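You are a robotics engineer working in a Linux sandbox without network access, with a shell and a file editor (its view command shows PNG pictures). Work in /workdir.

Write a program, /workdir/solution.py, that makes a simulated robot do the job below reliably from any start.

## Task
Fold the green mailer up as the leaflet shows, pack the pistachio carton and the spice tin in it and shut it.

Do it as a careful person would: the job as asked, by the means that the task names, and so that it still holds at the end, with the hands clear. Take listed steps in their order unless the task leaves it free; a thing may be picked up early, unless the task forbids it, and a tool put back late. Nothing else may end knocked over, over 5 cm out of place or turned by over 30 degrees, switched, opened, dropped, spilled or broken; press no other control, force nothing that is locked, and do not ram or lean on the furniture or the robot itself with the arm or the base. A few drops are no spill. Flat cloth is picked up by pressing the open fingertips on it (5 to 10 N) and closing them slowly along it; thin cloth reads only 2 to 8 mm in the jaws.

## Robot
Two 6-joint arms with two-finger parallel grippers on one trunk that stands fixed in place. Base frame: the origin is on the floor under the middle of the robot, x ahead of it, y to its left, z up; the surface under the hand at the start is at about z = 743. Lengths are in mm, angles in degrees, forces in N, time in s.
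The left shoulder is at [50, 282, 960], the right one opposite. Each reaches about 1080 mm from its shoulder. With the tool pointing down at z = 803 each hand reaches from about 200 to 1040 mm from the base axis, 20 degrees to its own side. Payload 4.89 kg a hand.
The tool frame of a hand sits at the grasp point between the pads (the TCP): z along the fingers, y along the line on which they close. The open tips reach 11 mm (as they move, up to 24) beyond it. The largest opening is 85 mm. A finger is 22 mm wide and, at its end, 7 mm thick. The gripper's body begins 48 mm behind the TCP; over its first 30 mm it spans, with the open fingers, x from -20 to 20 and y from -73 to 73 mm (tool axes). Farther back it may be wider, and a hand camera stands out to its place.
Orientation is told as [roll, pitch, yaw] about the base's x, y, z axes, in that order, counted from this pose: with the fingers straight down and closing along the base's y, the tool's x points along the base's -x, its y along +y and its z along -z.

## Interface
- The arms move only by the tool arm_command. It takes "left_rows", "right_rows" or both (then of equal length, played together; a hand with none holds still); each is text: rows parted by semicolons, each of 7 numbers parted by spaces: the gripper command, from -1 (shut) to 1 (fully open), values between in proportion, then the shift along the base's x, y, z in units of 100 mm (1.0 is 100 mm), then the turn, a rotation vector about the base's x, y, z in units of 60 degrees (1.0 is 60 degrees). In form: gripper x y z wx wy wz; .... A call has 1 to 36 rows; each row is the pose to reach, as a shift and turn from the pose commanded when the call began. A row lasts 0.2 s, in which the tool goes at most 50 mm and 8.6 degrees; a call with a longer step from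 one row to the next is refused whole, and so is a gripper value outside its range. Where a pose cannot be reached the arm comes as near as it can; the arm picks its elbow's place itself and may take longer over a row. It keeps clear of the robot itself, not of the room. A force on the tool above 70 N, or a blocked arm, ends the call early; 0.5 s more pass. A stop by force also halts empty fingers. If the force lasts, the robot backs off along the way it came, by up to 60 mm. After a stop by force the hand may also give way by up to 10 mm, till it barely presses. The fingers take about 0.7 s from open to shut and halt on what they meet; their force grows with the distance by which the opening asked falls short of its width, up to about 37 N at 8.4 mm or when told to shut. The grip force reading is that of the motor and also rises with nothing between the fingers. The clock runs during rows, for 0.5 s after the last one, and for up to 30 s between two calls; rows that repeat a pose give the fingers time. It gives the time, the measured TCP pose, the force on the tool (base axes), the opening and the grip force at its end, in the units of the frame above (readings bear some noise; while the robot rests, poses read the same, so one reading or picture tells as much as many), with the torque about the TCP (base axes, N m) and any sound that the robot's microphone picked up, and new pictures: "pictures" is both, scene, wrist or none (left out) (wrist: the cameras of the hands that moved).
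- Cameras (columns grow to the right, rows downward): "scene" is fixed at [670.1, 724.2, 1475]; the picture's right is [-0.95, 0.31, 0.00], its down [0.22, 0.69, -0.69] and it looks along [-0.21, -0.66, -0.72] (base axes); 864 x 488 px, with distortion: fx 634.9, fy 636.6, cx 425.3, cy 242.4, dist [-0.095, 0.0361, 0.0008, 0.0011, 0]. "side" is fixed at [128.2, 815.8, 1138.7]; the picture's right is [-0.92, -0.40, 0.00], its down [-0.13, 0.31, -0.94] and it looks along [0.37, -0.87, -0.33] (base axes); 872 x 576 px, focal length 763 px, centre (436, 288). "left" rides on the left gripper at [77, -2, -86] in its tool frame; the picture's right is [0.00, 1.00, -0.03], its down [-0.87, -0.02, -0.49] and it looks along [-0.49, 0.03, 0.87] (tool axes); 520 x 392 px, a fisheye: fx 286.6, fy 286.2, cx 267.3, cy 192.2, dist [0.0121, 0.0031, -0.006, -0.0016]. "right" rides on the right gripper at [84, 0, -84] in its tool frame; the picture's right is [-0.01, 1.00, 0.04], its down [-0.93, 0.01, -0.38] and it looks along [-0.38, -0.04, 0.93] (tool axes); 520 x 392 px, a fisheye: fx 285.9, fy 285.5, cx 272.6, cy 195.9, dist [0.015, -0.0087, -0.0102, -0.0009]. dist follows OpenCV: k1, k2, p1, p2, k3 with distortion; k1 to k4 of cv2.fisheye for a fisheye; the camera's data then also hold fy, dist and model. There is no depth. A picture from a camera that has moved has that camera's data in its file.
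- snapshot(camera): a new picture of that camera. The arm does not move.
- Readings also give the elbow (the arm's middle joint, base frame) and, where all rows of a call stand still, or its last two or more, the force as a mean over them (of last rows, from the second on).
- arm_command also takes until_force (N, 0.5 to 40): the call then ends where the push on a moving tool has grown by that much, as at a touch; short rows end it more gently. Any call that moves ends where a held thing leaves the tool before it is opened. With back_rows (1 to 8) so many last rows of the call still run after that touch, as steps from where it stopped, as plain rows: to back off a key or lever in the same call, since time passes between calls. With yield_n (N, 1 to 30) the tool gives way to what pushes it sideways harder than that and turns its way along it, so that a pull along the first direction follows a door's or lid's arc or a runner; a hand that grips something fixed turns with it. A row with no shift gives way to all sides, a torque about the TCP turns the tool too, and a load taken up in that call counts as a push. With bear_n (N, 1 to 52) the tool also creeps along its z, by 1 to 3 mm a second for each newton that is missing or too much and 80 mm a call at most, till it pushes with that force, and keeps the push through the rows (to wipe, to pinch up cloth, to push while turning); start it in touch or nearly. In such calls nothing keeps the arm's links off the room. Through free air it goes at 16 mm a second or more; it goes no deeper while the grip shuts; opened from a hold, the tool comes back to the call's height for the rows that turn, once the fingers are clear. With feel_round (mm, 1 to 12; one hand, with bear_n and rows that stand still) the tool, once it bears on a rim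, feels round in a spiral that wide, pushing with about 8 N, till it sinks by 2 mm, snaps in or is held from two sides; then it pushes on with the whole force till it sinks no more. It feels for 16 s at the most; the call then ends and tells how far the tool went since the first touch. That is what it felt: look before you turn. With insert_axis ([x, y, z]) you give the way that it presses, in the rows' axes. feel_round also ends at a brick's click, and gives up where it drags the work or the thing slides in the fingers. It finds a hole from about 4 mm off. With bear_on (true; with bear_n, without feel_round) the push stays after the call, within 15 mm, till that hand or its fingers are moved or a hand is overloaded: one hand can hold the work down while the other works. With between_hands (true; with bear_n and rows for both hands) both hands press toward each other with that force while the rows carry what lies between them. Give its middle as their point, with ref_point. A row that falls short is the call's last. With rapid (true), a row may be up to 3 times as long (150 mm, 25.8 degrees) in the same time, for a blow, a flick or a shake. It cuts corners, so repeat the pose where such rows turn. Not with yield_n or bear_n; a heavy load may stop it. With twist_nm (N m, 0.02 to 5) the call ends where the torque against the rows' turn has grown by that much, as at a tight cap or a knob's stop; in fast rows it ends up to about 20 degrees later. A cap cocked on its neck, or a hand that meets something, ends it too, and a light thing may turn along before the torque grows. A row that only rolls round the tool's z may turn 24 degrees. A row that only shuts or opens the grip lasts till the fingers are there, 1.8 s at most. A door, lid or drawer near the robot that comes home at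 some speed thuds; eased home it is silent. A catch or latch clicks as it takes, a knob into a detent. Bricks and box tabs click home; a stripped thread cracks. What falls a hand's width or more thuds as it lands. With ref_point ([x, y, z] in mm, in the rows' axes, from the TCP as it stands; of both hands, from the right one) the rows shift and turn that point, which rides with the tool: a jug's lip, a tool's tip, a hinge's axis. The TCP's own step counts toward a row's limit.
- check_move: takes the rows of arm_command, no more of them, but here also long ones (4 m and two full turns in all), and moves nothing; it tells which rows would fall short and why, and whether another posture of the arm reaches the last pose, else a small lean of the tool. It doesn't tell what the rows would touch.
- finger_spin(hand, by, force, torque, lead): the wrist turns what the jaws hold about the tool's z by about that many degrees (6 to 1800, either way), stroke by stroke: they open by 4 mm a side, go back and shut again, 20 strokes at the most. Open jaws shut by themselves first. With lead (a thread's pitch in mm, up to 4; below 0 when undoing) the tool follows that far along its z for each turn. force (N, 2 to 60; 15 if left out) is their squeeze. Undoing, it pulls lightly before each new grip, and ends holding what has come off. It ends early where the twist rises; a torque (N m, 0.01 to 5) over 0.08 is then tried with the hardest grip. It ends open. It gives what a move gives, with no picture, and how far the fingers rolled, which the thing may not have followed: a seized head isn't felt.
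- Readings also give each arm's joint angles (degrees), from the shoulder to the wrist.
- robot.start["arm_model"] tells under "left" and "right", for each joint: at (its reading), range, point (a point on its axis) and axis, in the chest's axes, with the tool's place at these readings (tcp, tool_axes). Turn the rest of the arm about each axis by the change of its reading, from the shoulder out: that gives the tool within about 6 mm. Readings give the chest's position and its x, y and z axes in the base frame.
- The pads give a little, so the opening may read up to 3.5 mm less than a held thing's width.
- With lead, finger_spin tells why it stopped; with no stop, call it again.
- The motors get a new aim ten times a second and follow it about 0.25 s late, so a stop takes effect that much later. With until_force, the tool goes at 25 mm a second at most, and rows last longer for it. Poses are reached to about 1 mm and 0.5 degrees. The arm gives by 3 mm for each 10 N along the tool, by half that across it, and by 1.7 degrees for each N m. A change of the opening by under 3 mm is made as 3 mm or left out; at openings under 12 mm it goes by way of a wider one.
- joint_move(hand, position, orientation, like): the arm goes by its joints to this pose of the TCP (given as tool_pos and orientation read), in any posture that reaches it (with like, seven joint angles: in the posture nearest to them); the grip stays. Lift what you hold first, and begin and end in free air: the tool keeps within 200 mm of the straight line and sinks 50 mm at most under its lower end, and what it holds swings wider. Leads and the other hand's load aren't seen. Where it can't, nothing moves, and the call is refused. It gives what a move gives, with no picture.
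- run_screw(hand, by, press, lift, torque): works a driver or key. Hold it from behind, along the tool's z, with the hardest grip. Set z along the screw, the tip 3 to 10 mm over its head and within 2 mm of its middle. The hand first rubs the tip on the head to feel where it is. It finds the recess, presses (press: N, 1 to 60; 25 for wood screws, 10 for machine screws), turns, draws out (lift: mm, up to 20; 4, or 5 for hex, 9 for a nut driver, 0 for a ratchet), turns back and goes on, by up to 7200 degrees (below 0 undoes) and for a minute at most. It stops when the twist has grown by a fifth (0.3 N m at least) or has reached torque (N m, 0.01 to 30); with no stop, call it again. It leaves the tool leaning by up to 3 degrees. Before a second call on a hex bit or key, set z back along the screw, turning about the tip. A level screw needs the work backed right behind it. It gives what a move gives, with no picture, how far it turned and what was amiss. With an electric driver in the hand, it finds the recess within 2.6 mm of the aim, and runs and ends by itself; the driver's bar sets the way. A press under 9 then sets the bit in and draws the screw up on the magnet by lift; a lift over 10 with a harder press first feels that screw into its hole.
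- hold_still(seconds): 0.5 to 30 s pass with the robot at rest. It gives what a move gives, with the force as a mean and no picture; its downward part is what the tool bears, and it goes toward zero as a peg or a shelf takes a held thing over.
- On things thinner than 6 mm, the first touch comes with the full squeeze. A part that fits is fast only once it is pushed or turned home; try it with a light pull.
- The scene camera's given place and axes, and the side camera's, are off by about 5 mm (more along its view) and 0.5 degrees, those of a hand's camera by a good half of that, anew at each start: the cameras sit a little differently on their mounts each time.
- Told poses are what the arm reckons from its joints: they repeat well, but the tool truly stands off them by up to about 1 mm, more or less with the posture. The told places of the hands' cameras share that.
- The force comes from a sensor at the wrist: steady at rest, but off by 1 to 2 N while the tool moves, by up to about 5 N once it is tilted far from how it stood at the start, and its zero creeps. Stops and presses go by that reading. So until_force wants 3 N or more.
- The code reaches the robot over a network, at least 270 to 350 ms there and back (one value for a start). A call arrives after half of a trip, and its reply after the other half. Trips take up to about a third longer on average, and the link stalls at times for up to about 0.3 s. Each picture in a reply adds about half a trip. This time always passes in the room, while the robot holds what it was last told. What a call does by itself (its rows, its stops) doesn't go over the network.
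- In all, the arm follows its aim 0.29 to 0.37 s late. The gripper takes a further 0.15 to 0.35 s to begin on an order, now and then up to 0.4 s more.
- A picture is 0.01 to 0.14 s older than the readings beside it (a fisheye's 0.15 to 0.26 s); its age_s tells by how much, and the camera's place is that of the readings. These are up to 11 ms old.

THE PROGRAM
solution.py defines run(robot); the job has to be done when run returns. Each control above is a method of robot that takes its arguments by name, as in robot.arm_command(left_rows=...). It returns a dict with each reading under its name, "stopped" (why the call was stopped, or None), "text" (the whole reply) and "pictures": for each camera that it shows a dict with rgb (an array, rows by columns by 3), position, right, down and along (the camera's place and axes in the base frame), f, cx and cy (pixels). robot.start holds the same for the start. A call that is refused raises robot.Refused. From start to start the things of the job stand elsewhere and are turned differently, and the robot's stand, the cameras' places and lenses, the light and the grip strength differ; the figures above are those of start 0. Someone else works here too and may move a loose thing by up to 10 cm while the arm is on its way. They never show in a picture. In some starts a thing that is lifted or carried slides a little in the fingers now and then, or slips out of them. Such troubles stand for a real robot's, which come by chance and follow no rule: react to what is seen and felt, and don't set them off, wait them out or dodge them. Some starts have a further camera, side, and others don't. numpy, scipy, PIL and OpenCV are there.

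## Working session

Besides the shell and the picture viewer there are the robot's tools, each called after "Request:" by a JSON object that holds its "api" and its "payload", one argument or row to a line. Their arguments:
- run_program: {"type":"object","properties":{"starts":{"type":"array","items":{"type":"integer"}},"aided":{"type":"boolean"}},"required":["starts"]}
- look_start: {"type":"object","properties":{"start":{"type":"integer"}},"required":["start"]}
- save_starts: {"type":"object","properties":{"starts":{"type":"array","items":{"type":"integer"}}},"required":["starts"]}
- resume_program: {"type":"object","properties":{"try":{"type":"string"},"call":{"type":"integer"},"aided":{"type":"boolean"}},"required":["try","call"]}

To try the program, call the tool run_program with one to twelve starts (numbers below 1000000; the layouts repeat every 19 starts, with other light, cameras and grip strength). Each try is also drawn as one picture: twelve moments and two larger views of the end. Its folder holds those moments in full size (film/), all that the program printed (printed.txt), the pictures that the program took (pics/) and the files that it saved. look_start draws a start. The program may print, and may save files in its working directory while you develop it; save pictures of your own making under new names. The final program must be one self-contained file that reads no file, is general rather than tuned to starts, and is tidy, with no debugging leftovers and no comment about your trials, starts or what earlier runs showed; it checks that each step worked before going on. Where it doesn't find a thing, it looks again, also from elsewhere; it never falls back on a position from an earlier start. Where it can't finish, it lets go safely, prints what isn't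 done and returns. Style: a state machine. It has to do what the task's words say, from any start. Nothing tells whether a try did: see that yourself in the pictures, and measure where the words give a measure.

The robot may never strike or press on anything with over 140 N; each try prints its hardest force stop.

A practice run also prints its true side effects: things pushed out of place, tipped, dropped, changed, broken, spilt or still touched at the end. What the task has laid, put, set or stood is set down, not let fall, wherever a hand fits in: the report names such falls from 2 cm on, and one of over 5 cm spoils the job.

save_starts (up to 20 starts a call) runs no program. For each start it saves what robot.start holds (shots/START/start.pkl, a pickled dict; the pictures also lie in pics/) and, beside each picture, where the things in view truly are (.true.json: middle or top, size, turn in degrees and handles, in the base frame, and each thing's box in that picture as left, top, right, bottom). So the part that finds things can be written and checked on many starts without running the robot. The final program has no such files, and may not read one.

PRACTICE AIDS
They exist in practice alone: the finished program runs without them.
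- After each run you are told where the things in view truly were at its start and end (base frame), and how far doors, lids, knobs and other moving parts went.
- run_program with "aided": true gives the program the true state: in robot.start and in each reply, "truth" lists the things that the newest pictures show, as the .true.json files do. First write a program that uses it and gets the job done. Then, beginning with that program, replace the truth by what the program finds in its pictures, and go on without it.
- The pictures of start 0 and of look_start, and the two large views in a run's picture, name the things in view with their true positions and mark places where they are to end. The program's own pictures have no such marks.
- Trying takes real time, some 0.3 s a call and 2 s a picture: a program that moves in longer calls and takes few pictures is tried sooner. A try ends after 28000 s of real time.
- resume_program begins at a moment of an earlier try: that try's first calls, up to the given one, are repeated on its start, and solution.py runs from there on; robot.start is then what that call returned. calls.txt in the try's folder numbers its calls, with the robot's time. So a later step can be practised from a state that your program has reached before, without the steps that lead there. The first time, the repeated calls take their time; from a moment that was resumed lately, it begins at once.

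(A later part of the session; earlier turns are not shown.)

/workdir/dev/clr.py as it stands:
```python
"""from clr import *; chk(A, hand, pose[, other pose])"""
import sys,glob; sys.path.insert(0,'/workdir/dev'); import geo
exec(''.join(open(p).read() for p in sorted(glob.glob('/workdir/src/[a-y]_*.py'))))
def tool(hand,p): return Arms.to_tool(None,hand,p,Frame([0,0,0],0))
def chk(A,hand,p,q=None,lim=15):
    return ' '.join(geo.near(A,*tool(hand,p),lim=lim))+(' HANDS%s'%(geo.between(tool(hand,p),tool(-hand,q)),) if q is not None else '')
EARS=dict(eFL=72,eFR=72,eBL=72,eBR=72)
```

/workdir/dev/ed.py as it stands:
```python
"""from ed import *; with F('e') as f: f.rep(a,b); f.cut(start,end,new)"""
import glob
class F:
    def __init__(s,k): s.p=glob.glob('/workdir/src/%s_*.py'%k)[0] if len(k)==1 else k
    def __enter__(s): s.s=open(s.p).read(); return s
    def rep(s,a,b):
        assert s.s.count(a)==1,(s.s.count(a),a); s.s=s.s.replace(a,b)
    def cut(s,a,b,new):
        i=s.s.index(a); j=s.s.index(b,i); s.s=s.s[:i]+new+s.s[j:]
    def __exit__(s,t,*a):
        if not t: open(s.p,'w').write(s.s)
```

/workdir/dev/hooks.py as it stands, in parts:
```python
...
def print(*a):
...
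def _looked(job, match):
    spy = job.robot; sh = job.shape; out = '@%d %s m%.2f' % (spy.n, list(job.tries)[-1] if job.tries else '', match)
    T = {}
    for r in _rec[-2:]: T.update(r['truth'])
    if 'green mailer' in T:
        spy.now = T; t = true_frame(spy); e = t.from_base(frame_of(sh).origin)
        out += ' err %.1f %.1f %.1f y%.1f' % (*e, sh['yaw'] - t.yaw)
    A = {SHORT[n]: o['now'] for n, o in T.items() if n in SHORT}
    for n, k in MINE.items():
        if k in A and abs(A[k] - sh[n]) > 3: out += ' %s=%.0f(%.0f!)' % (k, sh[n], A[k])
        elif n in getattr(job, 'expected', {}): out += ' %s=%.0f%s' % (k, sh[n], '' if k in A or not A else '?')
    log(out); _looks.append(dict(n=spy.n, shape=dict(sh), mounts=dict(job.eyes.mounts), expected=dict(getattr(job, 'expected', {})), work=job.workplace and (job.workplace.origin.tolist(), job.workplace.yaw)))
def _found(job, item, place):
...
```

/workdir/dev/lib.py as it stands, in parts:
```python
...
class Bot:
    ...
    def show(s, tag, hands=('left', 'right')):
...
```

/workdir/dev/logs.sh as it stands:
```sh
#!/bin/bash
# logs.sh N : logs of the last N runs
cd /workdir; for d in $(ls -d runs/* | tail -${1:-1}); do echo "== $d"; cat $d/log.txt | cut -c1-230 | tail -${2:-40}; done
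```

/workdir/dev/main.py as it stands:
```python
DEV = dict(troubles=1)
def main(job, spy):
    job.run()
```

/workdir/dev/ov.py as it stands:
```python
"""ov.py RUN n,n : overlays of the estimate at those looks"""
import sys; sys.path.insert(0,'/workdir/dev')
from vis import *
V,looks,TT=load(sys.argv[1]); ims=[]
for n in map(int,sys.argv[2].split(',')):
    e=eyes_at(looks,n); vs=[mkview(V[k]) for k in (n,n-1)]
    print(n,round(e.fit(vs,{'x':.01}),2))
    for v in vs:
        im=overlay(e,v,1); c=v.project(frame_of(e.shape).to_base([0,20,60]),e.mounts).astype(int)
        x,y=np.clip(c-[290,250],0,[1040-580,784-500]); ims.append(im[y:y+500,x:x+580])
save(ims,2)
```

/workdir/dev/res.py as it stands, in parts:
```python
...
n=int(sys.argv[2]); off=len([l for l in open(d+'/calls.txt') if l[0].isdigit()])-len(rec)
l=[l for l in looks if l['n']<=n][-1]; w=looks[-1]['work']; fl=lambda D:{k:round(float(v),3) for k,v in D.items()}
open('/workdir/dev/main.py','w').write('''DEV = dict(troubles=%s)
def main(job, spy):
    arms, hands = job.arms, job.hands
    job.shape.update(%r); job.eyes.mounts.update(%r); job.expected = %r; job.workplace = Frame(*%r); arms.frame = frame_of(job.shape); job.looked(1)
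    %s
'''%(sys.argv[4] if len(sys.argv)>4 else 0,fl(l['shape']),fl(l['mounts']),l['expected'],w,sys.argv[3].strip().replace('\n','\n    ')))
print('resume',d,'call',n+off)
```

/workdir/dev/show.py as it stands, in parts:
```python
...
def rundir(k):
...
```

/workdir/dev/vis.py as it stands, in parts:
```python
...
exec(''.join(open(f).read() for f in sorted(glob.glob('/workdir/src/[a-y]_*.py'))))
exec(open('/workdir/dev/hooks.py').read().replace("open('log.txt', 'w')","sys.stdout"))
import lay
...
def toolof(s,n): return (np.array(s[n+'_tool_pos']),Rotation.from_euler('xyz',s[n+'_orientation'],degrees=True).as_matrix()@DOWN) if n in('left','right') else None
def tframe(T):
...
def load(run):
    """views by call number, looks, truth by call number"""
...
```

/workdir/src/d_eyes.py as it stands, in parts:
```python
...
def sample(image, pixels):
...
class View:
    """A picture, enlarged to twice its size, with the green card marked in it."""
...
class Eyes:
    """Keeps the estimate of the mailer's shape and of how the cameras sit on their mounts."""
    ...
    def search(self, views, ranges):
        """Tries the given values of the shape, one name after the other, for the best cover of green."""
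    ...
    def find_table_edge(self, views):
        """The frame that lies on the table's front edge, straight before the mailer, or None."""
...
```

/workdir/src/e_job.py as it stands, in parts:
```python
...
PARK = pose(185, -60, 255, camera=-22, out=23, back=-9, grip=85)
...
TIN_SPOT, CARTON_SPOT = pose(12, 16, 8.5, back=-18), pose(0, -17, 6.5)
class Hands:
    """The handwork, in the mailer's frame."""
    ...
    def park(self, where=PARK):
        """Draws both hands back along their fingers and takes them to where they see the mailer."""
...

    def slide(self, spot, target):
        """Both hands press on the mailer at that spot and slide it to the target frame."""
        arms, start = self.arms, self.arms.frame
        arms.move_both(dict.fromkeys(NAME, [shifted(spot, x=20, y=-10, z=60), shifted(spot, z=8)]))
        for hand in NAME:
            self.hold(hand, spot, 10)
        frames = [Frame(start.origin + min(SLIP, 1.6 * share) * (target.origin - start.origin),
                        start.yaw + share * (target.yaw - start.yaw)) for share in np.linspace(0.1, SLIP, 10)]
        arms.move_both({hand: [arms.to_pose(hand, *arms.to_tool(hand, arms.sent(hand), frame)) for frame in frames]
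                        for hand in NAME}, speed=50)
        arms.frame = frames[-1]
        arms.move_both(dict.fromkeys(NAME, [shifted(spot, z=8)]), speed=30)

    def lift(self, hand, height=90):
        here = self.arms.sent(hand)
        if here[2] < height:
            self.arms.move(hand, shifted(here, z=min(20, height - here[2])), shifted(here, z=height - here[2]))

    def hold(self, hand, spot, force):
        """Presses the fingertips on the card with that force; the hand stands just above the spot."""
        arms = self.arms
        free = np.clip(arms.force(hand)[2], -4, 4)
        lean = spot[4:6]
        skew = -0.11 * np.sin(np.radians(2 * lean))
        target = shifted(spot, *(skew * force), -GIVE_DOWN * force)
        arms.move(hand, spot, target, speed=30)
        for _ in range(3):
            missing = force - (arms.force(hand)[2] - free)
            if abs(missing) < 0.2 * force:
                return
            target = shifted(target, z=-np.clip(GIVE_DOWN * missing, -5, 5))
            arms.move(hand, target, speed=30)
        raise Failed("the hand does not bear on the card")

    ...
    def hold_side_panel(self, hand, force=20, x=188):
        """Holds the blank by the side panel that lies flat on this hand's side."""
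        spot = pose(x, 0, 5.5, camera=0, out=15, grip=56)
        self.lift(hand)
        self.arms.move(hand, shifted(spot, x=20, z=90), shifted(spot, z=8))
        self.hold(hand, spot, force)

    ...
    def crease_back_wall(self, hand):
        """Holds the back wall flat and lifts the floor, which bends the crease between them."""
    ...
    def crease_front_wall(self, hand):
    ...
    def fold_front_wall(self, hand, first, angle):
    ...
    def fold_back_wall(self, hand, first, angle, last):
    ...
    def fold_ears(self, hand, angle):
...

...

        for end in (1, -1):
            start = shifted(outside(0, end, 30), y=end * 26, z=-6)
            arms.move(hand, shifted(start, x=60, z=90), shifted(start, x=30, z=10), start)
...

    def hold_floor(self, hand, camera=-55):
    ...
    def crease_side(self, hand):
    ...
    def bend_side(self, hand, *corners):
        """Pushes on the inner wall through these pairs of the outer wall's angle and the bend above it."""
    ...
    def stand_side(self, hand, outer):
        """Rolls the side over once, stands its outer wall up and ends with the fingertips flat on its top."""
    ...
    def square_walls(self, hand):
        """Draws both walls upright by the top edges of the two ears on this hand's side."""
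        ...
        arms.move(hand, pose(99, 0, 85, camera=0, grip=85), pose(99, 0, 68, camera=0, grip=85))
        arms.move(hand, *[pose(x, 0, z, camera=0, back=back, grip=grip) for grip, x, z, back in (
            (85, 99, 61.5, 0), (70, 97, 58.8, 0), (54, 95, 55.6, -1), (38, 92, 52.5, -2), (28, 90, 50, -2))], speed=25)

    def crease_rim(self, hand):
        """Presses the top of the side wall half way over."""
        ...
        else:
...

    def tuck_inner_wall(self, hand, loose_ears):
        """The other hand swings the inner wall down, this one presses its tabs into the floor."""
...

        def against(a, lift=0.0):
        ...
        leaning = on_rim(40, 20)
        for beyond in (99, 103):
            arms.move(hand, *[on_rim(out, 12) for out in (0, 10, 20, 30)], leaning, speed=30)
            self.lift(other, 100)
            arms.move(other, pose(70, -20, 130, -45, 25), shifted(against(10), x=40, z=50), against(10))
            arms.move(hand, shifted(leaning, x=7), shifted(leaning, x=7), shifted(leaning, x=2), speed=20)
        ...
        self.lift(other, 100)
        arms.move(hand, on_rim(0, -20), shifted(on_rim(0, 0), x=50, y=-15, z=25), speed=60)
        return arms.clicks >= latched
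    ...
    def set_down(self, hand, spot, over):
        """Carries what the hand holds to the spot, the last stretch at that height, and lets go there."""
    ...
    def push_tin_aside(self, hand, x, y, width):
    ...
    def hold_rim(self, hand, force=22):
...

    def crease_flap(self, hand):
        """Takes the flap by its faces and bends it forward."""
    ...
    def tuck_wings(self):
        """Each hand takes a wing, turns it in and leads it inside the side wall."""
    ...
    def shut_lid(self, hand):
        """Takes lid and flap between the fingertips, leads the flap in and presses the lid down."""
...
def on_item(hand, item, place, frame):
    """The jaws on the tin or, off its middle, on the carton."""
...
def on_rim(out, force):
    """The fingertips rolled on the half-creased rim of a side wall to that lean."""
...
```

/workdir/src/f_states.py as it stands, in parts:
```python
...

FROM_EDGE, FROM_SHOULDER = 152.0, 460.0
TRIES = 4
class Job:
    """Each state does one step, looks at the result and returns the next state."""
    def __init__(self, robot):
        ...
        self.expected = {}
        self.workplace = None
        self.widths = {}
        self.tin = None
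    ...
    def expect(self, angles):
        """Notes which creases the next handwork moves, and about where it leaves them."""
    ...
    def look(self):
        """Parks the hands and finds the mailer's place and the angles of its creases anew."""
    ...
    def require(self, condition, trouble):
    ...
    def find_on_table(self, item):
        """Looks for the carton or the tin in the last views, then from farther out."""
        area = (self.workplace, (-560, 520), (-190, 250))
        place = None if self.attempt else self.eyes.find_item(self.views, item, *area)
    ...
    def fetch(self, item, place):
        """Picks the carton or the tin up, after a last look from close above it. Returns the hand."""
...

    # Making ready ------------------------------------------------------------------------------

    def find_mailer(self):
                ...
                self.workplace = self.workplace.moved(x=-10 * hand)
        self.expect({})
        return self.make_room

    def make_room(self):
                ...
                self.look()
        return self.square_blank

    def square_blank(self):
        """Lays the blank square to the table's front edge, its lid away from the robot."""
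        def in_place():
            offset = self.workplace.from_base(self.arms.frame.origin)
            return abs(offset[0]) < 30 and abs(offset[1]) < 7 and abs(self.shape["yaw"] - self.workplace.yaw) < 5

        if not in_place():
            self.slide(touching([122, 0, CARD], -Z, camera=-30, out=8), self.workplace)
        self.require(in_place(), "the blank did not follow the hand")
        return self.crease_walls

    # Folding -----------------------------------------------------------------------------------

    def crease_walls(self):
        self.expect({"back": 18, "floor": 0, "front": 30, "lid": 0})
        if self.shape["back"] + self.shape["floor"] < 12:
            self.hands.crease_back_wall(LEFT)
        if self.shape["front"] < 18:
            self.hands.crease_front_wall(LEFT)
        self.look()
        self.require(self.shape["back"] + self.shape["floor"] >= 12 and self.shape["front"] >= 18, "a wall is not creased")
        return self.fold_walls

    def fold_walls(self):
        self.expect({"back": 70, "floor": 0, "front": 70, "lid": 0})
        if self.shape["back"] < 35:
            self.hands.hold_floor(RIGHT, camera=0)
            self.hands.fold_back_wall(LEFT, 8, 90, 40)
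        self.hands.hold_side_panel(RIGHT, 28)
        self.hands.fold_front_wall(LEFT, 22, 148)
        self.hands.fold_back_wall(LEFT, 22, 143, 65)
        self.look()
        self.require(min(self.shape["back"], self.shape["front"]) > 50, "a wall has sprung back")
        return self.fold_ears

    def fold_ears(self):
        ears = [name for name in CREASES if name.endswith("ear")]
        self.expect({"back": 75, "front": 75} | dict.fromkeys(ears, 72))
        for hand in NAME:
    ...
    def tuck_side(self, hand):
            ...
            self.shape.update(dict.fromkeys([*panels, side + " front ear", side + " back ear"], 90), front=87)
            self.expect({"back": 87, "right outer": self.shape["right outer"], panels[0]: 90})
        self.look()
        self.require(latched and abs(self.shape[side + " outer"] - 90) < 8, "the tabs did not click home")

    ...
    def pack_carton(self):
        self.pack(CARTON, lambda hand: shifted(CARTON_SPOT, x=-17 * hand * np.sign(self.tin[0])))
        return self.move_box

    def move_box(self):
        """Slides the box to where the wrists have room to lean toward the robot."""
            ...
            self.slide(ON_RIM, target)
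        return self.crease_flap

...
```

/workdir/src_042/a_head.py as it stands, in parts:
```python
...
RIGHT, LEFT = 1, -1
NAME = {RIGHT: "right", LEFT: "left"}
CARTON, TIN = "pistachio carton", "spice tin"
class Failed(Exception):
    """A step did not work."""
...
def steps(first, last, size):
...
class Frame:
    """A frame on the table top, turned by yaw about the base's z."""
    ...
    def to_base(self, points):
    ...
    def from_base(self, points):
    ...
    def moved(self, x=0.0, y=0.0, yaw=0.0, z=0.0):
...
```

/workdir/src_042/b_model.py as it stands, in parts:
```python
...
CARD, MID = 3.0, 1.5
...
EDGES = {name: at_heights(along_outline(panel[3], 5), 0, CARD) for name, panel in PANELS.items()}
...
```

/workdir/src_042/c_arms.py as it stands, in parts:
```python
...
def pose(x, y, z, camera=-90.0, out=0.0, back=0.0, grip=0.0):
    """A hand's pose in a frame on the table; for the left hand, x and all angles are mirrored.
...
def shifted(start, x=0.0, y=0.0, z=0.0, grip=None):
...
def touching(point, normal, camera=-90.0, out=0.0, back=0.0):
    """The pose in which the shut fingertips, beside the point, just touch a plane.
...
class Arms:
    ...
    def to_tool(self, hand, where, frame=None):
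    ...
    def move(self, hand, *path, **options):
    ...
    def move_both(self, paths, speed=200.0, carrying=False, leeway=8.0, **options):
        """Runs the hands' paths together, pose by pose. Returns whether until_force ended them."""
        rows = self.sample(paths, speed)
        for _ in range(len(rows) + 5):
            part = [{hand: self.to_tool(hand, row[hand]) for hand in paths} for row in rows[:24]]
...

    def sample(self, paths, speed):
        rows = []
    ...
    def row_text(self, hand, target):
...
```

```bash
cd /workdir; python3 - <<'E'
import sys,pickle,re; sys.path.insert(0,'dev'); import show
for k,n in (('43/14',167),('43/2',144),('43/8',114)):
    r=pickle.load(open(show.rundir(k)+'/rec.pkl','rb'))[n-1]
    print(k,r['tag'],r['rep']['stopped'],[l[:420] for l in r['rep']['text'].split('\n') if not re.match(r'(t:|stops so far|left_|right_|chest)',l)])
E
python3 dev/show.py 43/14 158:167 | cut -c1-200;  python3 dev/show.py 43/2 138:144 | cut -c1-200;  ALL=1 python3 dev/show.py 43/8 108:114 | cut -c1-200
```

```text
43/14 fold_ears<fold_ears None ["right hand out of reach, approached as far as the arm can: row 1 (row 1: the arm would meet the robot's body; short by 9.0 mm and 6.0 degrees)", "right joints allow a turn about the tool's z of: [190.0, -150.0]"]
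43/2 fold_ears<fold_ears None ["left hand out of reach, approached as far as the arm can: row 1 (row 1: the arm would meet the robot's body; short by 33.0 mm and 7.0 degrees)", "left joints allow a turn about the tool's z of: [160.0, -180.0]"]
43/8 pry<crease_front_wall None ['left hand out of reach, approached as far as the arm can: row 1 (row 1: the arm would meet the other arm; short by 7.0 mm and 0.0 degrees)', "left joints allow a turn about the tool's z of: [150.0, -190.0]"]
158 fold_ears<fold_ears R(124,38,34 g0 F1,4,0 pad+/eBR:-1) B=84 T=2 F=72 eBR=49 M(0,-1,0,0) right hand out of reach, approached as far as the arm can: row 1 (row 1: th
159  R(124,38,34 g0 F1,4,0 pad+/eBR:-1)  right hand out of reach, approached as far as the arm can: row 1 (row 1: th
160  R(124,38,34 g0 F1,4,0 pad+/eBR:-1)  right hand out of reach, approached as far as the arm can: row 1 (row 1: th
161  R(124,38,34 g0 F1,4,0 pad+/eBR:-1)  right hand out of reach, approached as far as the arm can: row 1 (row 1: th
162  R(124,38,34 g0 F1,4,0 pad+/eBR:-1)  right hand out of reach, approached as far as the arm can: row 1 (row 1: th
163  R(124,38,34 g0 F1,4,0 pad+/eBR:-1)  right hand out of reach, approached as far as the arm can: row 1 (row 1: th
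164  R(124,38,34 g0 F1,4,0 pad+/eBR:-1)  right hand out of reach, approached as far as the arm can: row 1 (row 1: th
165  R(124,38,34 g0 F1,4,0 pad+/eBR:-1)  right hand out of reach, approached as far as the arm can: row 1 (row 1: th
166  R(124,38,34 g0 F1,4,0 pad+/eBR:-1)  right hand out of reach, approached as far as the arm can: row 1 (row 1: th
167  R(124,38,34 g0 F1,4,0 pad+/eBR:-1)  right hand out of reach, approached as far as the arm can: row 1 (row 1: th
138 fold_ears<fold_ears L(-162,26,56 g0 F-1,0,0 ) F=69 B=67 T=2 eFR=73 eBL=22 eBR=72 M(55,-37,10,0) left hand out of reach, approached as far as the arm can: row 1 (row 1: the
139  L(-162,26,56 g0 F-1,0,0 )  left hand out of reach, approached as far as the arm can: row 1 (row 1: the
140  L(-162,26,56 g0 F-1,0,0 )  left hand out of reach, approached as far as the arm can: row 1 (row 1: the
141  L(-162,26,56 g0 F-1,0,0 )  left hand out of reach, approached as far as the arm can: row 1 (row 1: the
142  L(-162,26,56 g0 F-1,0,0 )  left hand out of reach, approached as far as the arm can: row 1 (row 1: the
143  L(-162,26,56 g0 F-1,0,0 )  left hand out of reach, approached as far as the arm can: row 1 (row 1: the
144  L(-162,26,56 g0 F-1,0,0 )  left hand out of reach, approached as far as the arm can: row 1 (row 1: the
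108 pry<crease_front_wall L(28,-112,33 g0 F0,-8,0 pad+/F:-3) F=33 B=19 M(-1,1,0,0) left hand out of reach, approached as far as the arm can: row 1 (row 1: the
109  L(28,-112,33 g0 F-1,-7,1 pad+/F:-3)  left hand out of reach, approached as far as the arm can: row 1 (row 1: the
110  L(28,-112,33 g0 F0,-7,0 pad+/F:-3)  left hand out of reach, approached as far as the arm can: row 1 (row 1: the
111  L(28,-112,33 g0 F0,-7,0 pad+/F:-3)  left hand out of reach, approached as far as the arm can: row 1 (row 1: the
112  L(28,-112,33 g0 F0,-7,1 pad+/F:-3)  left hand out of reach, approached as far as the arm can: row 1 (row 1: the
113  L(28,-112,33 g0 F0,-7,0 pad+/F:-3)  left hand out of reach, approached as far as the arm can: row 1 (row 1: the
114  L(28,-112,33 g0 F-1,-7,0 pad+/F:-3)  left hand out of reach, approached as far as the arm can: row 1 (row 1: the
```

```bash
cd /workdir && cat dev/lay.py | head -20; cat > dev/lays.py <<'E'
import sys; sys.path.insert(0,'/workdir/dev')
from vis import *
out={}
for k in range(19):
    s=pickle.load(open('/workdir/shots/%d/start.pkl'%k,'rb')); T={}
    for f in glob.glob('/workdir/shots/%d/pics/*.true.json'%k):
        j=json.load(open(f)); j=j if isinstance(j,list) else j.get('things',j.get('truth'))
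        T.update({o['name']:o for o in j})
    vs=[View(n,s['pictures'][n],toolof(s,n)) for n in ('left','right','scene')]
    e=Eyes(); t=tframe(T); e.shape.update(x=t.origin[0],y=t.origin[1],z=t.origin[2],yaw=t.yaw); ed=e.find_table_edge(vs)
    P={n[:7]:ed.from_base(o['centre'])[:2].round().astype(int).tolist() for n,o in T.items() if 'green mailer ' not in n}
    out[k]=(ed.origin.tolist(),ed.yaw,P,t.yaw); print(k,ed.moved(y=152).origin[:2].round(),ed.yaw,'rel %.0f'%(t.yaw-ed.yaw),' '.join('%s%s'%(n[:3],tuple(v)) for n,v in sorted(P.items())))
pickle.dump(out,open('/workdir/dev/lays.pkl','wb'))
E
python3 dev/lays.py
```

```text
import json,glob,numpy as np,pickle
def things(k):
    T={}
    for f in sorted(glob.glob(f'/workdir/shots/{k}/pics/*.true.json')):
        J=json.load(open(f)); J=J if isinstance(J,list) else J.get('things',J)
        for o in J: T[o['name']]=o
    return T
if __name__=='__main__':
  for k in range(19):
    T=things(k); m=T.get('green mailer'); c=np.array(m['centre']); a=np.radians(m['yaw']); R=np.array([[np.cos(a),-np.sin(a)],[np.sin(a),np.cos(a)]])
    s=pickle.load(open(f'shots/{k}/start.pkl','rb'))
    print(k,'M',np.round(c).astype(int),round(m['yaw']),'side' if 'side' in s['pictures'] else '    ',*['| %s %s rel%s y%d'%(n[:9],np.round(o['centre'][:2]).astype(int),np.round((np.array(o['centre'])-c)[:2]@R).astype(int),o.get('yaw',0)) for n,o in sorted(T.items()) if not n.startswith('green mailer') and 'centre' in o and 'goal' not in n])
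  T=things(1)
  for n in ('pistachio carton','spice tin','green mailer','green mailer lid'): print(T[n])
  print([n for n in T])
0 [483.   5.] -89.0 rel 37 gre(0, 178) pis(-331, 145) spi(308, 143)
1 [443.  20.] -79.0 rel -6 gre(0, 194) mai(4, 600) pis(-341, 248) spi(300, 196)
2 [440.  93.] -81.0 rel 42 gre(0, 234) pis(-363, 183) spi(292, 156)
3 [440. -14.] -92.0 rel 31 gre(0, 182) pis(-270, 198) spi(367, 153)
4 [522. -68.] -87.0 rel -26 gre(0, 154) pis(-411, 179) spi(250, 197)
5 [621. -74.] -80.0 rel 20 gre(0, 182) pis(-400, 179) spi(244, 156)
6 [642.  21.] -58.0 rel -9 gre(0, 150) pis(-269, 92) spi(349, 184)
7 [ 509. -227.] -100.0 rel 33 gre(0, 194) pis(-417, 215) spi(198, 212)
8 [680. -81.] -59.0 rel 47 gre(0, 202) pis(-337, 210) spi(207, 193)
9 [411. -58.] -87.0 rel 14 gre(0, 186) mai(50, 580) pis(-267, 175) pre(444, 678) spi(265, 138)
10 [562. 136.] -75.0 rel -22 gre(0, 158) pis(-374, 184) spi(282, 214)
11 [581.  -3.] -99.0 rel -27 gre(0, 234) pis(-248, 230) spi(333, 191)
12 [ 535. -173.] -102.0 rel -4 gre(0, 146) pis(-340, 129) spi(303, 200)
13 [477. -42.] -92.0 rel 24 gre(0, 134) pis(-298, 222) spi(387, 161)
14 [ 406. -254.] -101.0 rel 46 gre(0, 166) pis(-322, 199) spi(247, 175)
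15 [ 548. -204.] -96.0 rel 44 gre(0, 174) pis(-351, 160) spi(256, 123)
16 [ 469. -142.] -99.0 rel -20 gre(0, 210) pis(-308, 171) spi(290, 210)
17 [ 476. -129.] -98.0 rel -13 gre(0, 150) pis(-315, 200) spi(296, 174)
18 [ 549. -179.] -89.0 rel 40 gre(0, 162) pis(-366, 204) spi(211, 157)
```

```bash
cd /workdir && cat > dev/drift.py <<'E'
"""drift.py RUN.. : calls in which the mailer or an item moved by over 3 mm / 2.5 deg"""
import sys,pickle; sys.path.insert(0,'/workdir/dev'); import show,geo,numpy as np
for k in sys.argv[1:]:
    rec=pickle.load(open(show.rundir(k)+'/rec.pkl','rb')); last={}; out=[]
    for r in rec:
        R=geo.rot(geo.Z,r['frame'][1])
        for n in ('green mailer','spice tin','pistachio carton','mailer leaflet'):
            o=r['truth'].get(n)
            if not o: continue
            if n in last:
                d=(R.T@(np.array(o['centre'])-last[n][0]['centre']))[:2]; a=(o['yaw']-last[n][0]['yaw']+180)%360-180
                own=r['tag'].startswith(('slide','pry<crease_back')) if n[0]=='g' else r['tag'].startswith(('set_down','pick_up','push_tin','slide'))
                if (np.abs(d).max()>4.5 or abs(a)>2.5) and not own: out.append('%d-%d %s %s(%.0f,%.0f,%.0f)'%(last[n][1],r['n'],r['tag'].split('<')[0],n[0].upper(),*d,a))
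            last[n]=(o,r['n'])
    print(k,'; '.join(out))
E
python3 dev/drift.py 43/0 43/2 43/5 43/8 43/9 43/14
```

```text
43/0 103-104 fold_front_wall G(0,6,-1); 137-138 fold_ears G(8,-28,8); 138-139 fold_ears G(12,-18,6); 139-140 fold_ears G(42,-1,0); 140-141 fold_ears G(10,2,-1); 146-147 fold_ears G(5,0,0); 146-147 fold_ears S(5,1,2)
43/2 87-88 fold_front_wall G(0,5,-1); 122-123 fold_ears G(3,-20,6); 123-124 fold_ears G(11,-18,6); 124-125 fold_ears G(34,-1,-2); 124-125 fold_ears S(13,1,4); 125-126 fold_ears G(6,2,0); 125-126 fold_ears S(6,1,1)
43/5 242-243 tuck_inner_wall G(-5,1,1); 283-284 square_walls G(5,6,4); 284-285 square_walls G(-5,16,1); 298-299 square_walls G(-4,8,4)
43/8 
43/9 157-158 fold_ears G(6,-26,8); 158-159 fold_ears G(12,-19,5); 159-160 fold_ears G(42,-1,0); 160-161 fold_ears G(10,1,-1); 160-161 fold_ears S(5,1,1); 166-167 fold_ears G(5,1,0); 216-217 fold_ears G(4,-23,7); 217-218 fold_ears G(12,-19,6); 217-218 fold_ears S(9,5,1); 218-219 fold_ears G(40,-2,-1); 218-219 fold_ears S(40,4,10); 219-220 fold_ears G(10,1,-1); 219-220 fold_ears S(9,1,-1); 225-226 fold_ears G(8,2,0); 225-226 fold_ears S(9,1,-2); 226-227 fold_ears G(5,0,0); 226-227 fold_ears S(6,1,0)
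43/14 168-169 park G(-13,-13,-5)
```

```bash
cd /workdir && ALL=1 python3 dev/show.py 43/0 130:140 | cut -c1-190; ALL=1 python3 dev/show.py 40/1 42:48 | cut -c1-190; python3 - <<'E'
import sys,pickle; sys.path.insert(0,'dev'); import show
for k,ns in (('43/0',range(133,141)),('40/1',range(42,48))):
  rec=pickle.load(open(show.rundir(k)+'/rec.pkl','rb'))
  print([(n,rec[n-1]['rep']['right_wrist_force'][2]) for n in ns])
E
```

```text
130 fold_ears<fold_ears R(69,-28,26 g0 F0,1,1 pad+/eFR:1) F=72 B=64 eFR=142 eBR=72 T=2 M(1,1,0,0)
131  R(119,-31,24 g0 F-2,0,2 ) F=69 eFR=74
132  R(164,-31,54 g0 F-1,0,1 ) 
133 lift<hold_side_panel R(164,-31,90 g0 F-1,1,1 ) 
134 hold_side_panel<fold_ears R(188,0,13 g56 F-1,1,2 ) 
135 hold<hold_side_panel R(188,1,5 g58 F2,-2,25 pad-/iR:-0) 
136 fold_ears<fold_ears L(-188,19,18 g44 F-1,-1,-1 )  stopped in row 3 (left hand): the held thing left the tool; the commanded p
137  L(-131,99,24 g0 F-4,1,-1 )  M(0,1,0,0)
138  L(-127,42,32 g0 F-4,3,-1 pad-/eBL:-1) eBL=5 M(8,-27,8,0)
139  L(-102,25,32 g0 F-6,1,-1 pad-/eBL:-0 knuck-/WL:-7) B=66 WL=-4 eBL=10 oR=2 M(20,-44,14,2)
140  L(-78,24,29 g0 F-5,0,0 pad-/eBL:1 knuck-/WL:-6) WL=-6 M(62,-46,14,1)
42 fold_ears<fold_ears R(163,-32,54 g0 F-1,0,0 ) F=68 B=64 eFR=72 eBR=71 T=2 M(0,0,0,0)
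43 lift<hold_side_panel R(163,-31,89 g0 F0,1,-1 ) 
44 hold_side_panel<fold_ears R(188,1,13 g56 F0,0,1 ) 
45 hold<hold_side_panel R(187,2,5 g58 F2,-3,24 pad-/iR:-1) 
46 fold_ears<fold_ears L(-131,99,25 g0 F0,0,-1 ) 
47  L(-128,43,33 g0 F-1,2,0 pad-/eBL:-1) B=84 eBL=40
48  L(-101,25,32 g0 F-1,2,0 plate-/eBL:-1) B=80 eBL=88
[(133, 1.2), (134, 1.9), (135, 24.6), (136, 3.6), (137, 3.5), (138, 3.5), (139, 2.9), (140, 4.9)]
[(42, 0.0), (43, -0.6), (44, 0.7), (45, 24.0), (46, 24.5), (47, 24.3)]
```

```bash
cd /workdir && python3 dev/show.py 43/5 236:264 | sed 's/HANDS([^)]*)//; s/ [a-z]*[+-]*\/[A-Za-z]*:[-0-9]*//g' | cut -c1-170; grep -v 'out of\|row' runs/043_start5/log.txt | tail -5 | cut -c1-200
```

```text
236 crease_rim<tuck_side L(-90,-16,68 g0 F-3,-3,20) F=88 B=79 eFL=90 eFR=83 eBL=91 oL=90 tL=40 iL=74 oR=28 iR=28 eBR=79 M(0,0,0,0)
237  L(-90,-16,68 g0 F-1,-4,20) tL=48 iL=69
238 tuck_inner_wall<tuck_side L(-85,-15,70 g0 F-9,-3,18) tL=51 iL=48
239 lift<tuck_inner_wall R(90,-1,101 g27 F2,-1,0 ) eFR=79 eBL=92 eBR=74
240 tuck_inner_wall<tuck_side R(-37,-9,63 g0 F2,1,2)  M(1,1,0,0)
241  L(-87,-15,66 g0 F-7,0,10) F=83 eFL=99 eFR=74 eBL=96 tL=49 iL=50 M(4,0,0,0)
242  R(-65,-8,22 g0 F7,2,7) eFL=93 eBL=93 tL=56 iL=103
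243  R(-80,-7,19 g0 F24,2,0) F=81 eFL=90 eBL=90 iL=114 M(-1,1,1,0)
244  L(-86,-15,67 g0 F-8,-1,17)  B=81 tL=59 iL=120 M(-3,2,1,0)
245  L(-86,-14,66 g0 F-9,-5,36) R(-86,-9,14 g0 F4,1,3)  tL=65 iL=115
246  R(70,-21,140 g0 F2,0,1 ) F=83 B=83 tL=77 iL=68
249 square_walls<tuck_inner_wall R(91,0,53 g29 F3,0,7) F=91 eFR=78 oR=9 M(-2,2,1,0)
250 tuck_inner_wall<tuck_side L(-85,-14,63 g0 F-5,-4,34) tL=88
251  L(-86,-15,71 g0 F-10,-1,21) tL=63
252 lift<tuck_inner_wall R(90,-1,100 g28 F2,-1,0 ) oR=11
254 tuck_inner_wall<tuck_side L(-87,-14,67 g0 F-8,0,13) F=89 tL=59 M(1,2,1,0)
255  R(-67,-9,20 g0 F3,2,1) tL=63 iL=98 oR=19
256  R(-86,-8,20 g0 F19,1,0)  F=86 eFR=74 tL=65 iL=115 M(-2,4,2,0)
257  L(-86,-15,65 g0 F-7,1,14)  tL=71 iL=109 M(-6,3,2,0)
258  L(-85,-14,64 g0 F-8,-4,31) R(-89,-8,15 g0 F6,2,4)  tL=83 iL=98 heard: click, click
259  R(70,-21,141 g0 F2,0,0 ) B=84 tL=90 iL=90
260  L(-135,-31,92 g0 F0,0,0 ) B=87 M(-5,3,2,0)
@194 raise left side m0.91 err -0.7 0.4 0.3 y-0.0 B=64? eBL=90(70!) oL=35 iL=38(28!)
@216 raise right side m0.88 err -0.3 0.4 0.3 y0.1 B=63? eBL=90(70!) iL=38(28!) oR=37 iR=27
@264 tuck left side m0.81 err -0.6 1.0 0.3 y-0.1 B=87? oL=109(90!) oR=20?
@264 !! tuck left side: the tabs did not click home
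@270 tuck left side m0.82 err -0.1 0.0 0.3 y0.1 B=87? oL=88 oR=20
```

```bash
cd /workdir
cat > /tmp/e.py <<'E'
import sys; sys.path.insert(0,'/workdir/dev')
from ed import *
with F('c') as f:
    f.cut("        rows = self.sample(paths, speed)\n","    def sample(self",'''        rows, stuck = self.sample(paths, speed), 0
        while rows and stuck < 6:
            part = [{hand: self.to_tool(hand, where) for hand, where in row.items()} for row in rows[:24]]
            texts = {NAME[hand] + "_rows": "; ".join(self.row_text(hand, row[hand]) for row in part)
                     for hand in part[0]}
            self.reading = self.robot.arm_command(**texts, **options)
            self.clicks += self.reading["text"].count("click")
            stopped = self.reading["stopped"] or ""
            short = re.search(r"out of reach.*?rows? (\\d+)", self.reading["text"])
            ended = re.search(r"row (\\d+)", stopped) or short
            done = min(int(ended[1]), len(part)) if ended else len(part)
            self.aim.update(part[done - 1])
            rest = {hand: [row[hand] for row in rows[done - bool(stopped):]] for hand in part[0]}
            if stopped:
                # A stop takes the push off the resting hand too, so its pose is given again.
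                rest = {hand: [self.sent(hand)] for hand in NAME} | rest
            for hand in rest if stopped or short else ():
                self.aim[hand] = (*self.tool(hand), self.aim[hand][2])
            if "as much as was asked" in stopped:
                return True
            if stopped and (carrying or "left the tool" not in stopped):
                raise Failed(stopped)
            rows, stuck = self.sample(rest, speed), stuck + bool(ended)
        if max(abs(self.sent(hand) - path[-1])[:3].max() for hand, path in paths.items()) > leeway:
            raise Failed("a hand does not reach its place")
        return False

''')
with F('e') as f:
    f.cut("        if here[2] < height:\n","    def hold(self",'''        if here[2] < height:
            grip = min(85, 1.25 * here[6])
            self.arms.move(hand, shifted(here, z=min(20, height - here[2])), shifted(here, z=height - here[2], grip=grip))

''')
    f.rep("        for end in (1, -1):\n","        self.lift(hand)\n        for end in (1, -1):\n")
    f.cut("        arms.move(hand, *[pose(x, 0, z, camera=0, back=back","    def crease_rim",'''        arms.move(hand, *[pose(x, y, z, camera=0, back=-1, grip=grip) for grip, x, y, z in (
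            (85, 99, 1, 61), (70, 96, 1, 57), (54, 92, 0, 52), (38, 88, 0, 47), (26, 86, -1, 44))], speed=25)
        arms.move(hand, *[pose(87, -1, 48, camera=0, back=-1, grip=31)] * 2, speed=25)

''')
    f.cut("        for beyond in (99, 103):","        self.lift(other, 100)\n        arms.move(hand, on_rim(0, -20)",'''        for attempt, beyond in enumerate((100, 103, 105)):
            arms.move(hand, *[on_rim(out, 12) for out in (0, 10, 20, 30)], speed=30)
            if attempt and loose_ears:
                self.square_walls(other)
            arms.move(hand, leaning, speed=30)
            self.lift(other, 100)
            arms.move(other, pose(70, -20, 130, -45, 25), shifted(against(10), x=40, z=50), against(0))
            if attempt == 2 or arms.move(other, *map(against, steps(10, 70, 10)), speed=25, until_force=12):
                # A wall that leans in over the inner wall springs back once the ears are eased.
                arms.move(other, against(30), against(0), speed=60)
                arms.move(hand, shifted(leaning, x=7), shifted(leaning, x=7), shifted(leaning, x=2), speed=20)
                arms.move(other, *map(against, steps(10, 70, 10)), speed=40)
            arms.move(other, against(80, 1), against(90, 3.5), against(beyond, 4), speed=25)
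            arms.move(hand, *[on_rim(out, 15) for out in (30, 20, 10)], on_rim(0, 25), speed=30)
            arms.move_both({hand: [on_rim(0, 58)], other: [against(beyond - 3, -2)]}, speed=15)
            arms.move(other, against(70), against(10), shifted(against(10), x=40, z=55), pose(70, -20, 140, -70, 30))
            if arms.clicks >= latched:
                break
''')
    f.rep("        self.lift(other, 100)\n        arms.move(hand, on_rim(0, -20)","        arms.move(hand, on_rim(0, -20)")
with F('f') as f:
    f.rep('''            self.expect({"back": 87, "right outer": self.shape["right outer"], panels[0]: 90})''','''            self.expect({"back": 87, "right outer": 25} if hand == LEFT else {})''')
    f.rep('''latched and abs(self.shape[side + " outer"] - 90) < 8,''',"latched,")
    f.cut("        self.expect({})\n        return self.make_room","    # Folding ---",'''        return self.square_blank

    def make_room(self):
        """Sets the carton and the tin aside where the mailer or the fingers would run into them."""
        outline = np.vstack([*EDGES.values(), [(-252, 0, 0), (252, 0, 0)]])
        start, end = self.arms.frame, self.workplace
        swept = np.vstack([Frame(origin, yaw).to_base(outline)[:, :2] for yaw in steps(start.yaw, end.yaw, 5)
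                           for origin in np.linspace(start.origin, end.origin, 4)])
        for item, radius in ((CARTON, 54), (TIN, 31)):
            place = self.find_on_table(item)
            if np.linalg.norm(swept - place.origin[:2], axis=1).min() < radius + 6:
                hand = self.fetch(item, place)
                aside = self.table.moved(hand * (280 + radius), FROM_EDGE + 25, 90)
                self.hands.set_down(hand, on_item(hand, item, aside, self.arms.frame), 14)
                self.look()

    def bring_to_workplace(self):
        def in_place():
            x, y, _ = self.workplace.from_base(self.arms.frame.origin)
            return abs(x) < 15 and -7 < y < 15 and abs(self.shape["yaw"] - self.workplace.yaw) < 5

        self.expect({})
        self.make_room()
        for _ in range(3):
            if in_place():
                return
            self.hands.slide(touching([125, 0, CARD], -Z, camera=-30, out=8), self.workplace)
            self.shape.update(x=self.workplace.origin[0], y=self.workplace.origin[1], yaw=self.workplace.yaw)
            self.look()
        self.require(in_place(), "the mailer did not follow the hands")

    def square_blank(self):
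        """Lays the blank square to the table's front edge, its lid away from the robot."""
        self.bring_to_workplace()
        return self.crease_walls

    def move_away(self):
        """With its lid off the table, the mailer can go to where the wrists have more room."""
        place = self.table.moved(y=np.clip(FROM_ROBOT - self.table.origin[0], FROM_EDGE, FARTHEST_FROM_EDGE))
        self.workplace = Frame(place.origin, np.clip(place.yaw, -100, -76))
        self.bring_to_workplace()
        return self.fold_ears

''')
    f.cut("    def slide(self, spot, target):","    # Making ready","")
    f.cut("    def move_box(self):","    def crease_flap","")
    f.rep("return self.move_box","return self.crease_flap")
    f.rep('''a wall has sprung back")
        return self.fold_ears''','''a wall has sprung back")
        return self.move_away''')
    f.rep("FROM_EDGE, FROM_SHOULDER = 152.0, 460.0","FROM_EDGE, FARTHEST_FROM_EDGE = 152.0, 285.0\nFROM_SHOULDER, FROM_ROBOT = 460.0, 600.0")
    f.rep("        return self.square_blank\n\n    def make_room","        self.table = self.workplace.moved(y=-FROM_EDGE)\n        return self.square_blank\n\n    def make_room")
    f.rep("area = (self.workplace, (-560, 520), (-190, 250))","area = (self.table, (-560, 520), (-40, 400))")
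    f.rep("        self.workplace = None\n","        self.table = self.workplace = None\n")
    f.rep('''        if self.shape["back"] + self.shape["floor"] < 12:
            self.hands.crease_back_wall(LEFT)''','''        hand = RIGHT if self.shape["yaw"] > -75 else LEFT
        if self.shape["back"] + self.shape["floor"] < 12:
            self.hands.crease_back_wall(hand)''')
    f.rep("crease_front_wall(LEFT)","crease_front_wall(hand)")
with F('/workdir/dev/hooks.py') as f:
    f.rep("work=job.workplace and","table=job.table and (job.table.origin.tolist(), job.table.yaw), extra=dict(widths=dict(job.widths), tin=job.tin), work=job.workplace and")
with F('/workdir/dev/res.py') as f:
    f.rep("w=looks[-1]['work'];","w=l['work'] or looks[-1]['work']; w1=[k for k in looks if k['work']][0]['work'];")
    f.rep("arms.frame = frame_of","job.table = %s; job.__dict__.update(%r); arms.frame = frame_of")
    f.rep("l['expected'],w,","l['expected'],w,'Frame(*%r)'%(looks[-1]['table'],) if 'table' in looks[-1] else 'Frame(*%r).moved(y=-152)'%(w1,),l.get('extra',{}),")
E
python3 /tmp/e.py
cat > dev/nominal.py <<'E'
"""writes dev/main.py that scans the nominal waypoints with check_move. args: group regex, layouts"""
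import sys,pickle,re; sys.path.insert(0,'/workdir/dev')
from clr import *
class Fake(Arms):
    def __init__(s): s.p={h:PARK.copy() for h in NAME}; s.rec=[]; s.clicks=0; s.reading={'left_gripper_force':20,'right_gripper_force':20}; s.k=0
    def sent(s,h): return s.p[h].copy()
    at=sent
    def opening(s,h): return 55
    def force(s,h):
        s.k+=1; return np.zeros(3)
    def settle(s,*a): pass
    def move_both(s,paths,**o):
        tag=sys._getframe(1); tag=(tag.f_back if tag.f_code.co_name in('move','both') else tag).f_code.co_name
        for i in range(max(map(len,paths.values()))):
            for h,p in paths.items(): s.p[h]=np.array(p[min(i,len(p)-1)])
            s.rec.append((tag,s.p[LEFT],s.p[RIGHT]))
        if tag=='tuck_inner_wall' and len(paths)==2: s.clicks+=2
        return False
class H(Hands):
    def hold(s,h,spot,f): s.arms.move(h,spot)
    def pry(s,h,hinge,o,l,a,f,p): return Hands.pry(s,h,hinge,o,l,a,0,p)
def walls(h):
    h.hold_floor(RIGHT,camera=0); h.fold_back_wall(LEFT,8,90,40); h.hold_side_panel(RIGHT); h.fold_front_wall(LEFT,22,148); h.fold_back_wall(LEFT,22,143,65)
def ears(h):
    for k in NAME: h.hold_side_panel(-k); h.fold_ears(k,146)
    h.lift(LEFT); h.fold_front_wall(LEFT,40,88); h.fold_back_wall(LEFT,45,95,65)
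def rais(h,k): h.hold_floor(-k); h.crease_side(k); h.bend_side(k,(0,22),(0,60),(78,56),(30,26))
def tuck(h,k):
    h.hold_floor(-k,-55 if k==LEFT else 0); h.stand_side(k,35)
    if k==LEFT: h.square_walls(-k)
    h.crease_rim(k); h.tuck_inner_wall(k,False)
def pack(h):
    h.set_down(RIGHT,TIN_SPOT,88); h.arms.move(RIGHT,pose(5,-12,135,grip=85)); h.push_tin_aside(RIGHT,12,16,56); h.park(); h.set_down(LEFT,shifted(CARTON_SPOT,x=17),88); h.arms.move(LEFT,pose(5,-12,135,grip=85))
def lid(h): h.hold_rim(RIGHT); h.crease_flap(LEFT); h.park(); h.tuck_wings(); h.shut_lid(LEFT)
G={'1creaseL':lambda h:(h.crease_back_wall(LEFT),h.crease_front_wall(LEFT)),'1creaseR':lambda h:(h.crease_back_wall(RIGHT),h.crease_front_wall(RIGHT)),'1walls':walls,'2ears':ears,
 '2raiseL':lambda h:rais(h,LEFT),'2raiseR':lambda h:rais(h,RIGHT),'2tuckL':lambda h:tuck(h,LEFT),'2tuckR':lambda h:tuck(h,RIGHT),'2pack':pack,'2lid':lid}
P={}
for n,g in G.items():
    if not re.search(sys.argv[1],n): continue
    a=Fake(); h=H(a); g(h); h.park(); R=a.rec; W=np.array([np.r_[l[:6],r[:6]] for _,l,r in R])*([1,1,1,2,5,5]*2); keep={0,len(R)-1}
    def rdp(i,j):
        if j-i<2: return
        d=W[j]-W[i]; t=np.clip((W[i:j]-W[i])@d/(d@d+1e-9),0,1); e=np.linalg.norm(W[i:j]-W[i]-t[:,None]*d,axis=1); k=i+e.argmax()
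        if e.max()>18: keep.add(k); rdp(i,k); rdp(k,j)
    rdp(0,len(R)-1); P[n]=[(R[k][0],R[k][1].round().tolist(),R[k][2].round().tolist()) for k in sorted(keep)]
print({n:len(p) for n,p in P.items()})
L=pickle.load(open('/workdir/dev/lays.pkl','rb')); WP={}
for k in eval(sys.argv[2]):
    w=Frame(L[k][0],L[k][1]).moved(y=FROM_EDGE)
    for hand in NAME:
        while np.linalg.norm(w.origin[:2]-[50,-282*hand])<FROM_SHOULDER: w=w.moved(x=-10*hand)
    j=Job.__new__(Job); j.table=w.moved(y=-FROM_EDGE); j.bring_to_workplace=lambda:0; j.move_away()
    WP[k]={'1':(w.origin.round().tolist(),w.yaw),'2':(j.workplace.origin.round().tolist(),j.workplace.yaw)}
open('/workdir/dev/main.py','w').write('DEV={}\nP=%r\nWP=%r\n'%(P,WP)+'''
def main(job, spy):
    a = job.arms; out = []
    for k, w in WP.items():
        for n, path in P.items():
            a.frame = Frame(*w[n[0]])
            for i in range(0, len(path), 7):
                part = [('park', PARK, PARK)] + path[i:i + 7]
                try: t = spy.r.check_move(**{NAME[h] + '_rows': '; '.join(a.row_text(h, a.to_tool(h, np.array(p[1 if h == LEFT else 2], float))) for p in part) for h in NAME})['text']
                except spy.Refused as e: t = 'REFUSED %s' % e
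                out.append((k, n, part, t))
    pickle.dump(out, open('scan.pkl', 'wb'))
''')
E
python3 dev/nominal.py . '[2,6,7,8,9,10,11,14,18]' && ./mk
```

```text
{'1creaseL': 15, '1creaseR': 15, '1walls': 36, '2ears': 55, '2raiseL': 14, '2raiseR': 14, '2tuckL': 28, '2tuckR': 24, '2pack': 15, '2lid': 31}
```

Request:
{"api": "resume_program", "payload": {
  "try": "043_start0",
  "call": 2
}}

```text
start 0: the program ran to its end; ended at 145 s after 360 calls; force stops 0; side effects: none; picture: runs/044_start0/film.png
truly, at the start (base frame, mm): green mailer middle [509.0, 5.0, 745.0], turned -52.0 degrees; pistachio carton middle [470.0, 335.0, 752.0], turned -117.0 degrees; green mailer inside top [512.0, 7.0, 746.0], turned -52.0 degrees; spice tin middle [479.0, -304.0, 751.0], turned -77.0 degrees; green mailer left lid wing middle [580.0, 194.0, 745.0], turned to 0.0 degrees (shut 90.0, open 0.0); green mailer tuck flap middle [708.0, 163.0, 745.0], turned to -0.0 degrees (shut 90.0, open 0.0); green mailer lid middle [644.0, 112.0, 745.0], turned to -0.0 degrees (shut 90.0, open 0.0); green mailer left back ear middle [505.0, 148.0, 745.0], turned to 0.0 degrees (shut 90.0, open 0.0); green mailer back wall middle [578.0, 59.0, 745.0], turned to -0.0 degrees (shut 90.0, open 0.0); green mailer right inner wall middle [628.0, -145.0, 745.0], turned to 0.0 degrees (shut 90.0, open 0.0); green mailer right wall top middle [607.0, -119.0, 745.0], turned to 0.0 degrees (shut 90.0, open 0.0); green mailer right lid wing middle [710.0, 31.0, 745.0], turned to 0.0 degrees (shut 90.0, open 0.0); green mailer left outer wall middle [432.0, 102.0, 745.0], turned to -0.0 degrees (shut 90.0, open 0.0); green mailer left wall top middle [411.0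, 128.0, 745.0], turned to 0.0 degrees (shut 90.0, open 0.0); green mailer left inner wall middle [390.0, 154.0, 745.0], turned to 0.0 degrees (shut 90.0, open 0.0); green mailer right outer wall middle [586.0, -92.0, 745.0], turned to -0.0 degrees (shut 90.0, open 0.0)
truly, at the end (base frame, mm): green mailer middle [509.0, 5.0, 745.0], turned -52.0 degrees; pistachio carton middle [470.0, 335.0, 752.0], turned -117.0 degrees; green mailer inside top [512.0, 7.0, 746.0], turned -52.0 degrees; spice tin middle [479.0, -304.0, 751.0], turned -77.0 degrees; green mailer left back ear middle [505.0, 148.0, 745.0], turned to 0.0 degrees (shut 90.0, open 0.0); green mailer left lid wing middle [580.0, 194.0, 745.0], turned to 0.0 degrees (shut 90.0, open 0.0); green mailer right front ear middle [514.0, -138.0, 745.0], turned to -0.0 degrees (shut 90.0, open 0.0); green mailer left outer wall middle [432.0, 102.0, 745.0], turned to -0.0 degrees (shut 90.0, open 0.0); green mailer left wall top middle [411.0, 128.0, 745.0], turned to 0.0 degrees (shut 90.0, open 0.0); green mailer left inner wall middle [390.0, 154.0, 745.0], turned to 0.0 degrees (shut 90.0, open 0.0); green mailer right inner wall middle [628.0, -145.0, 745.0], turned to 0.0 degrees (shut 90.0, open 0.0); green mailer right wall top middle [607.0, -119.0, 745.0], turned to 0.0 degrees (shut 90.0, open 0.0); green mailer back wall middle [578.0, 59.0, 745.0], turned to -0.0 degrees (shut 90.0, open 0.0); green mailer right outer wall middle [586.0, -92.0, 745.0], turned to -0.0 degrees (shut 90.0, open 0.0); green mailer lid middle [644.0, 112.0, 745.0], turned to -0.0 degrees (shut 90.0, open 0.0); green mailer front wall middle [441.0, -49.0, 745.0], turned to 0.0 degrees (shut 90.0, open 0.0)
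truly, parts that move: green mailer left lid wing turns from 90 (shut) to 0 (open) degrees: 0 at the start, 0 to 0 on the way, 0 at the end; green mailer tuck flap turns from 90 (shut) to 0 (open) degrees: -0 at the start, -0 to -0 on the way, -0 at the end; green mailer lid turns from 90 (shut) to 0 (open) degrees: -0 at the start, -0 to -0 on the way, -0 at the end; green mailer left back ear turns from 90 (shut) to 0 (open) degrees: 0 at the start, 0 to 0 on the way, 0 at the end; green mailer back wall turns from 90 (shut) to 0 (open) degrees: -0 at the start, -0 to -0 on the way, -0 at the end; green mailer right inner wall turns from 90 (shut) to 0 (open) degrees: 0 at the start, 0 to 0 on the way, 0 at the end; green mailer right wall top turns from 90 (shut) to 0 (open) degrees: 0 at the start, 0 to 0 on the way, 0 at the end; green mailer right lid wing turns from 90 (shut) to 0 (open) degrees: 0 at the start, 0 to 0 on the way, 0 at the end
```

```bash
cd /workdir; dev/logs.sh 1; python3 - <<'E'
import pickle,glob,collections
o=pickle.load(open(sorted(glob.glob('/workdir/runs/*/scan.pkl'))[-1],'rb'))
c=collections.Counter(t for *_,t in o); print(len(o),c.most_common(2)); print([t for t in c if 'short' in t][:2])
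E
```

```text
== runs/044_start0
360 [('every row is in reach', 358), ('left hand would fall short: row 8 (row 8: joint 3 at its end (1 is at the shoulder); short by 39.0 mm and 0.0 degrees; no clear posture reaches the last pose from here; it does with the tool turned by [-22.0, -18.0, 9.0] degrees about the base axes)', 1)]
['left hand would fall short: row 8 (row 8: joint 3 at its end (1 is at the shoulder); short by 39.0 mm and 0.0 degrees; no clear posture reaches the last pose from here; it does with the tool turned by [-22.0, -18.0, 9.0] degrees about the base axes)', 'left hand would fall short: row 2, 3, 4, 5, 6 (row 2: joint 3 at its end (1 is at the shoulder); short by 7.0 mm and 1.0 degrees; no clear posture reaches the last pose from here; it does with the tool turned by [-5.0, -30.0, 0.0] degrees about the base axes)']
```

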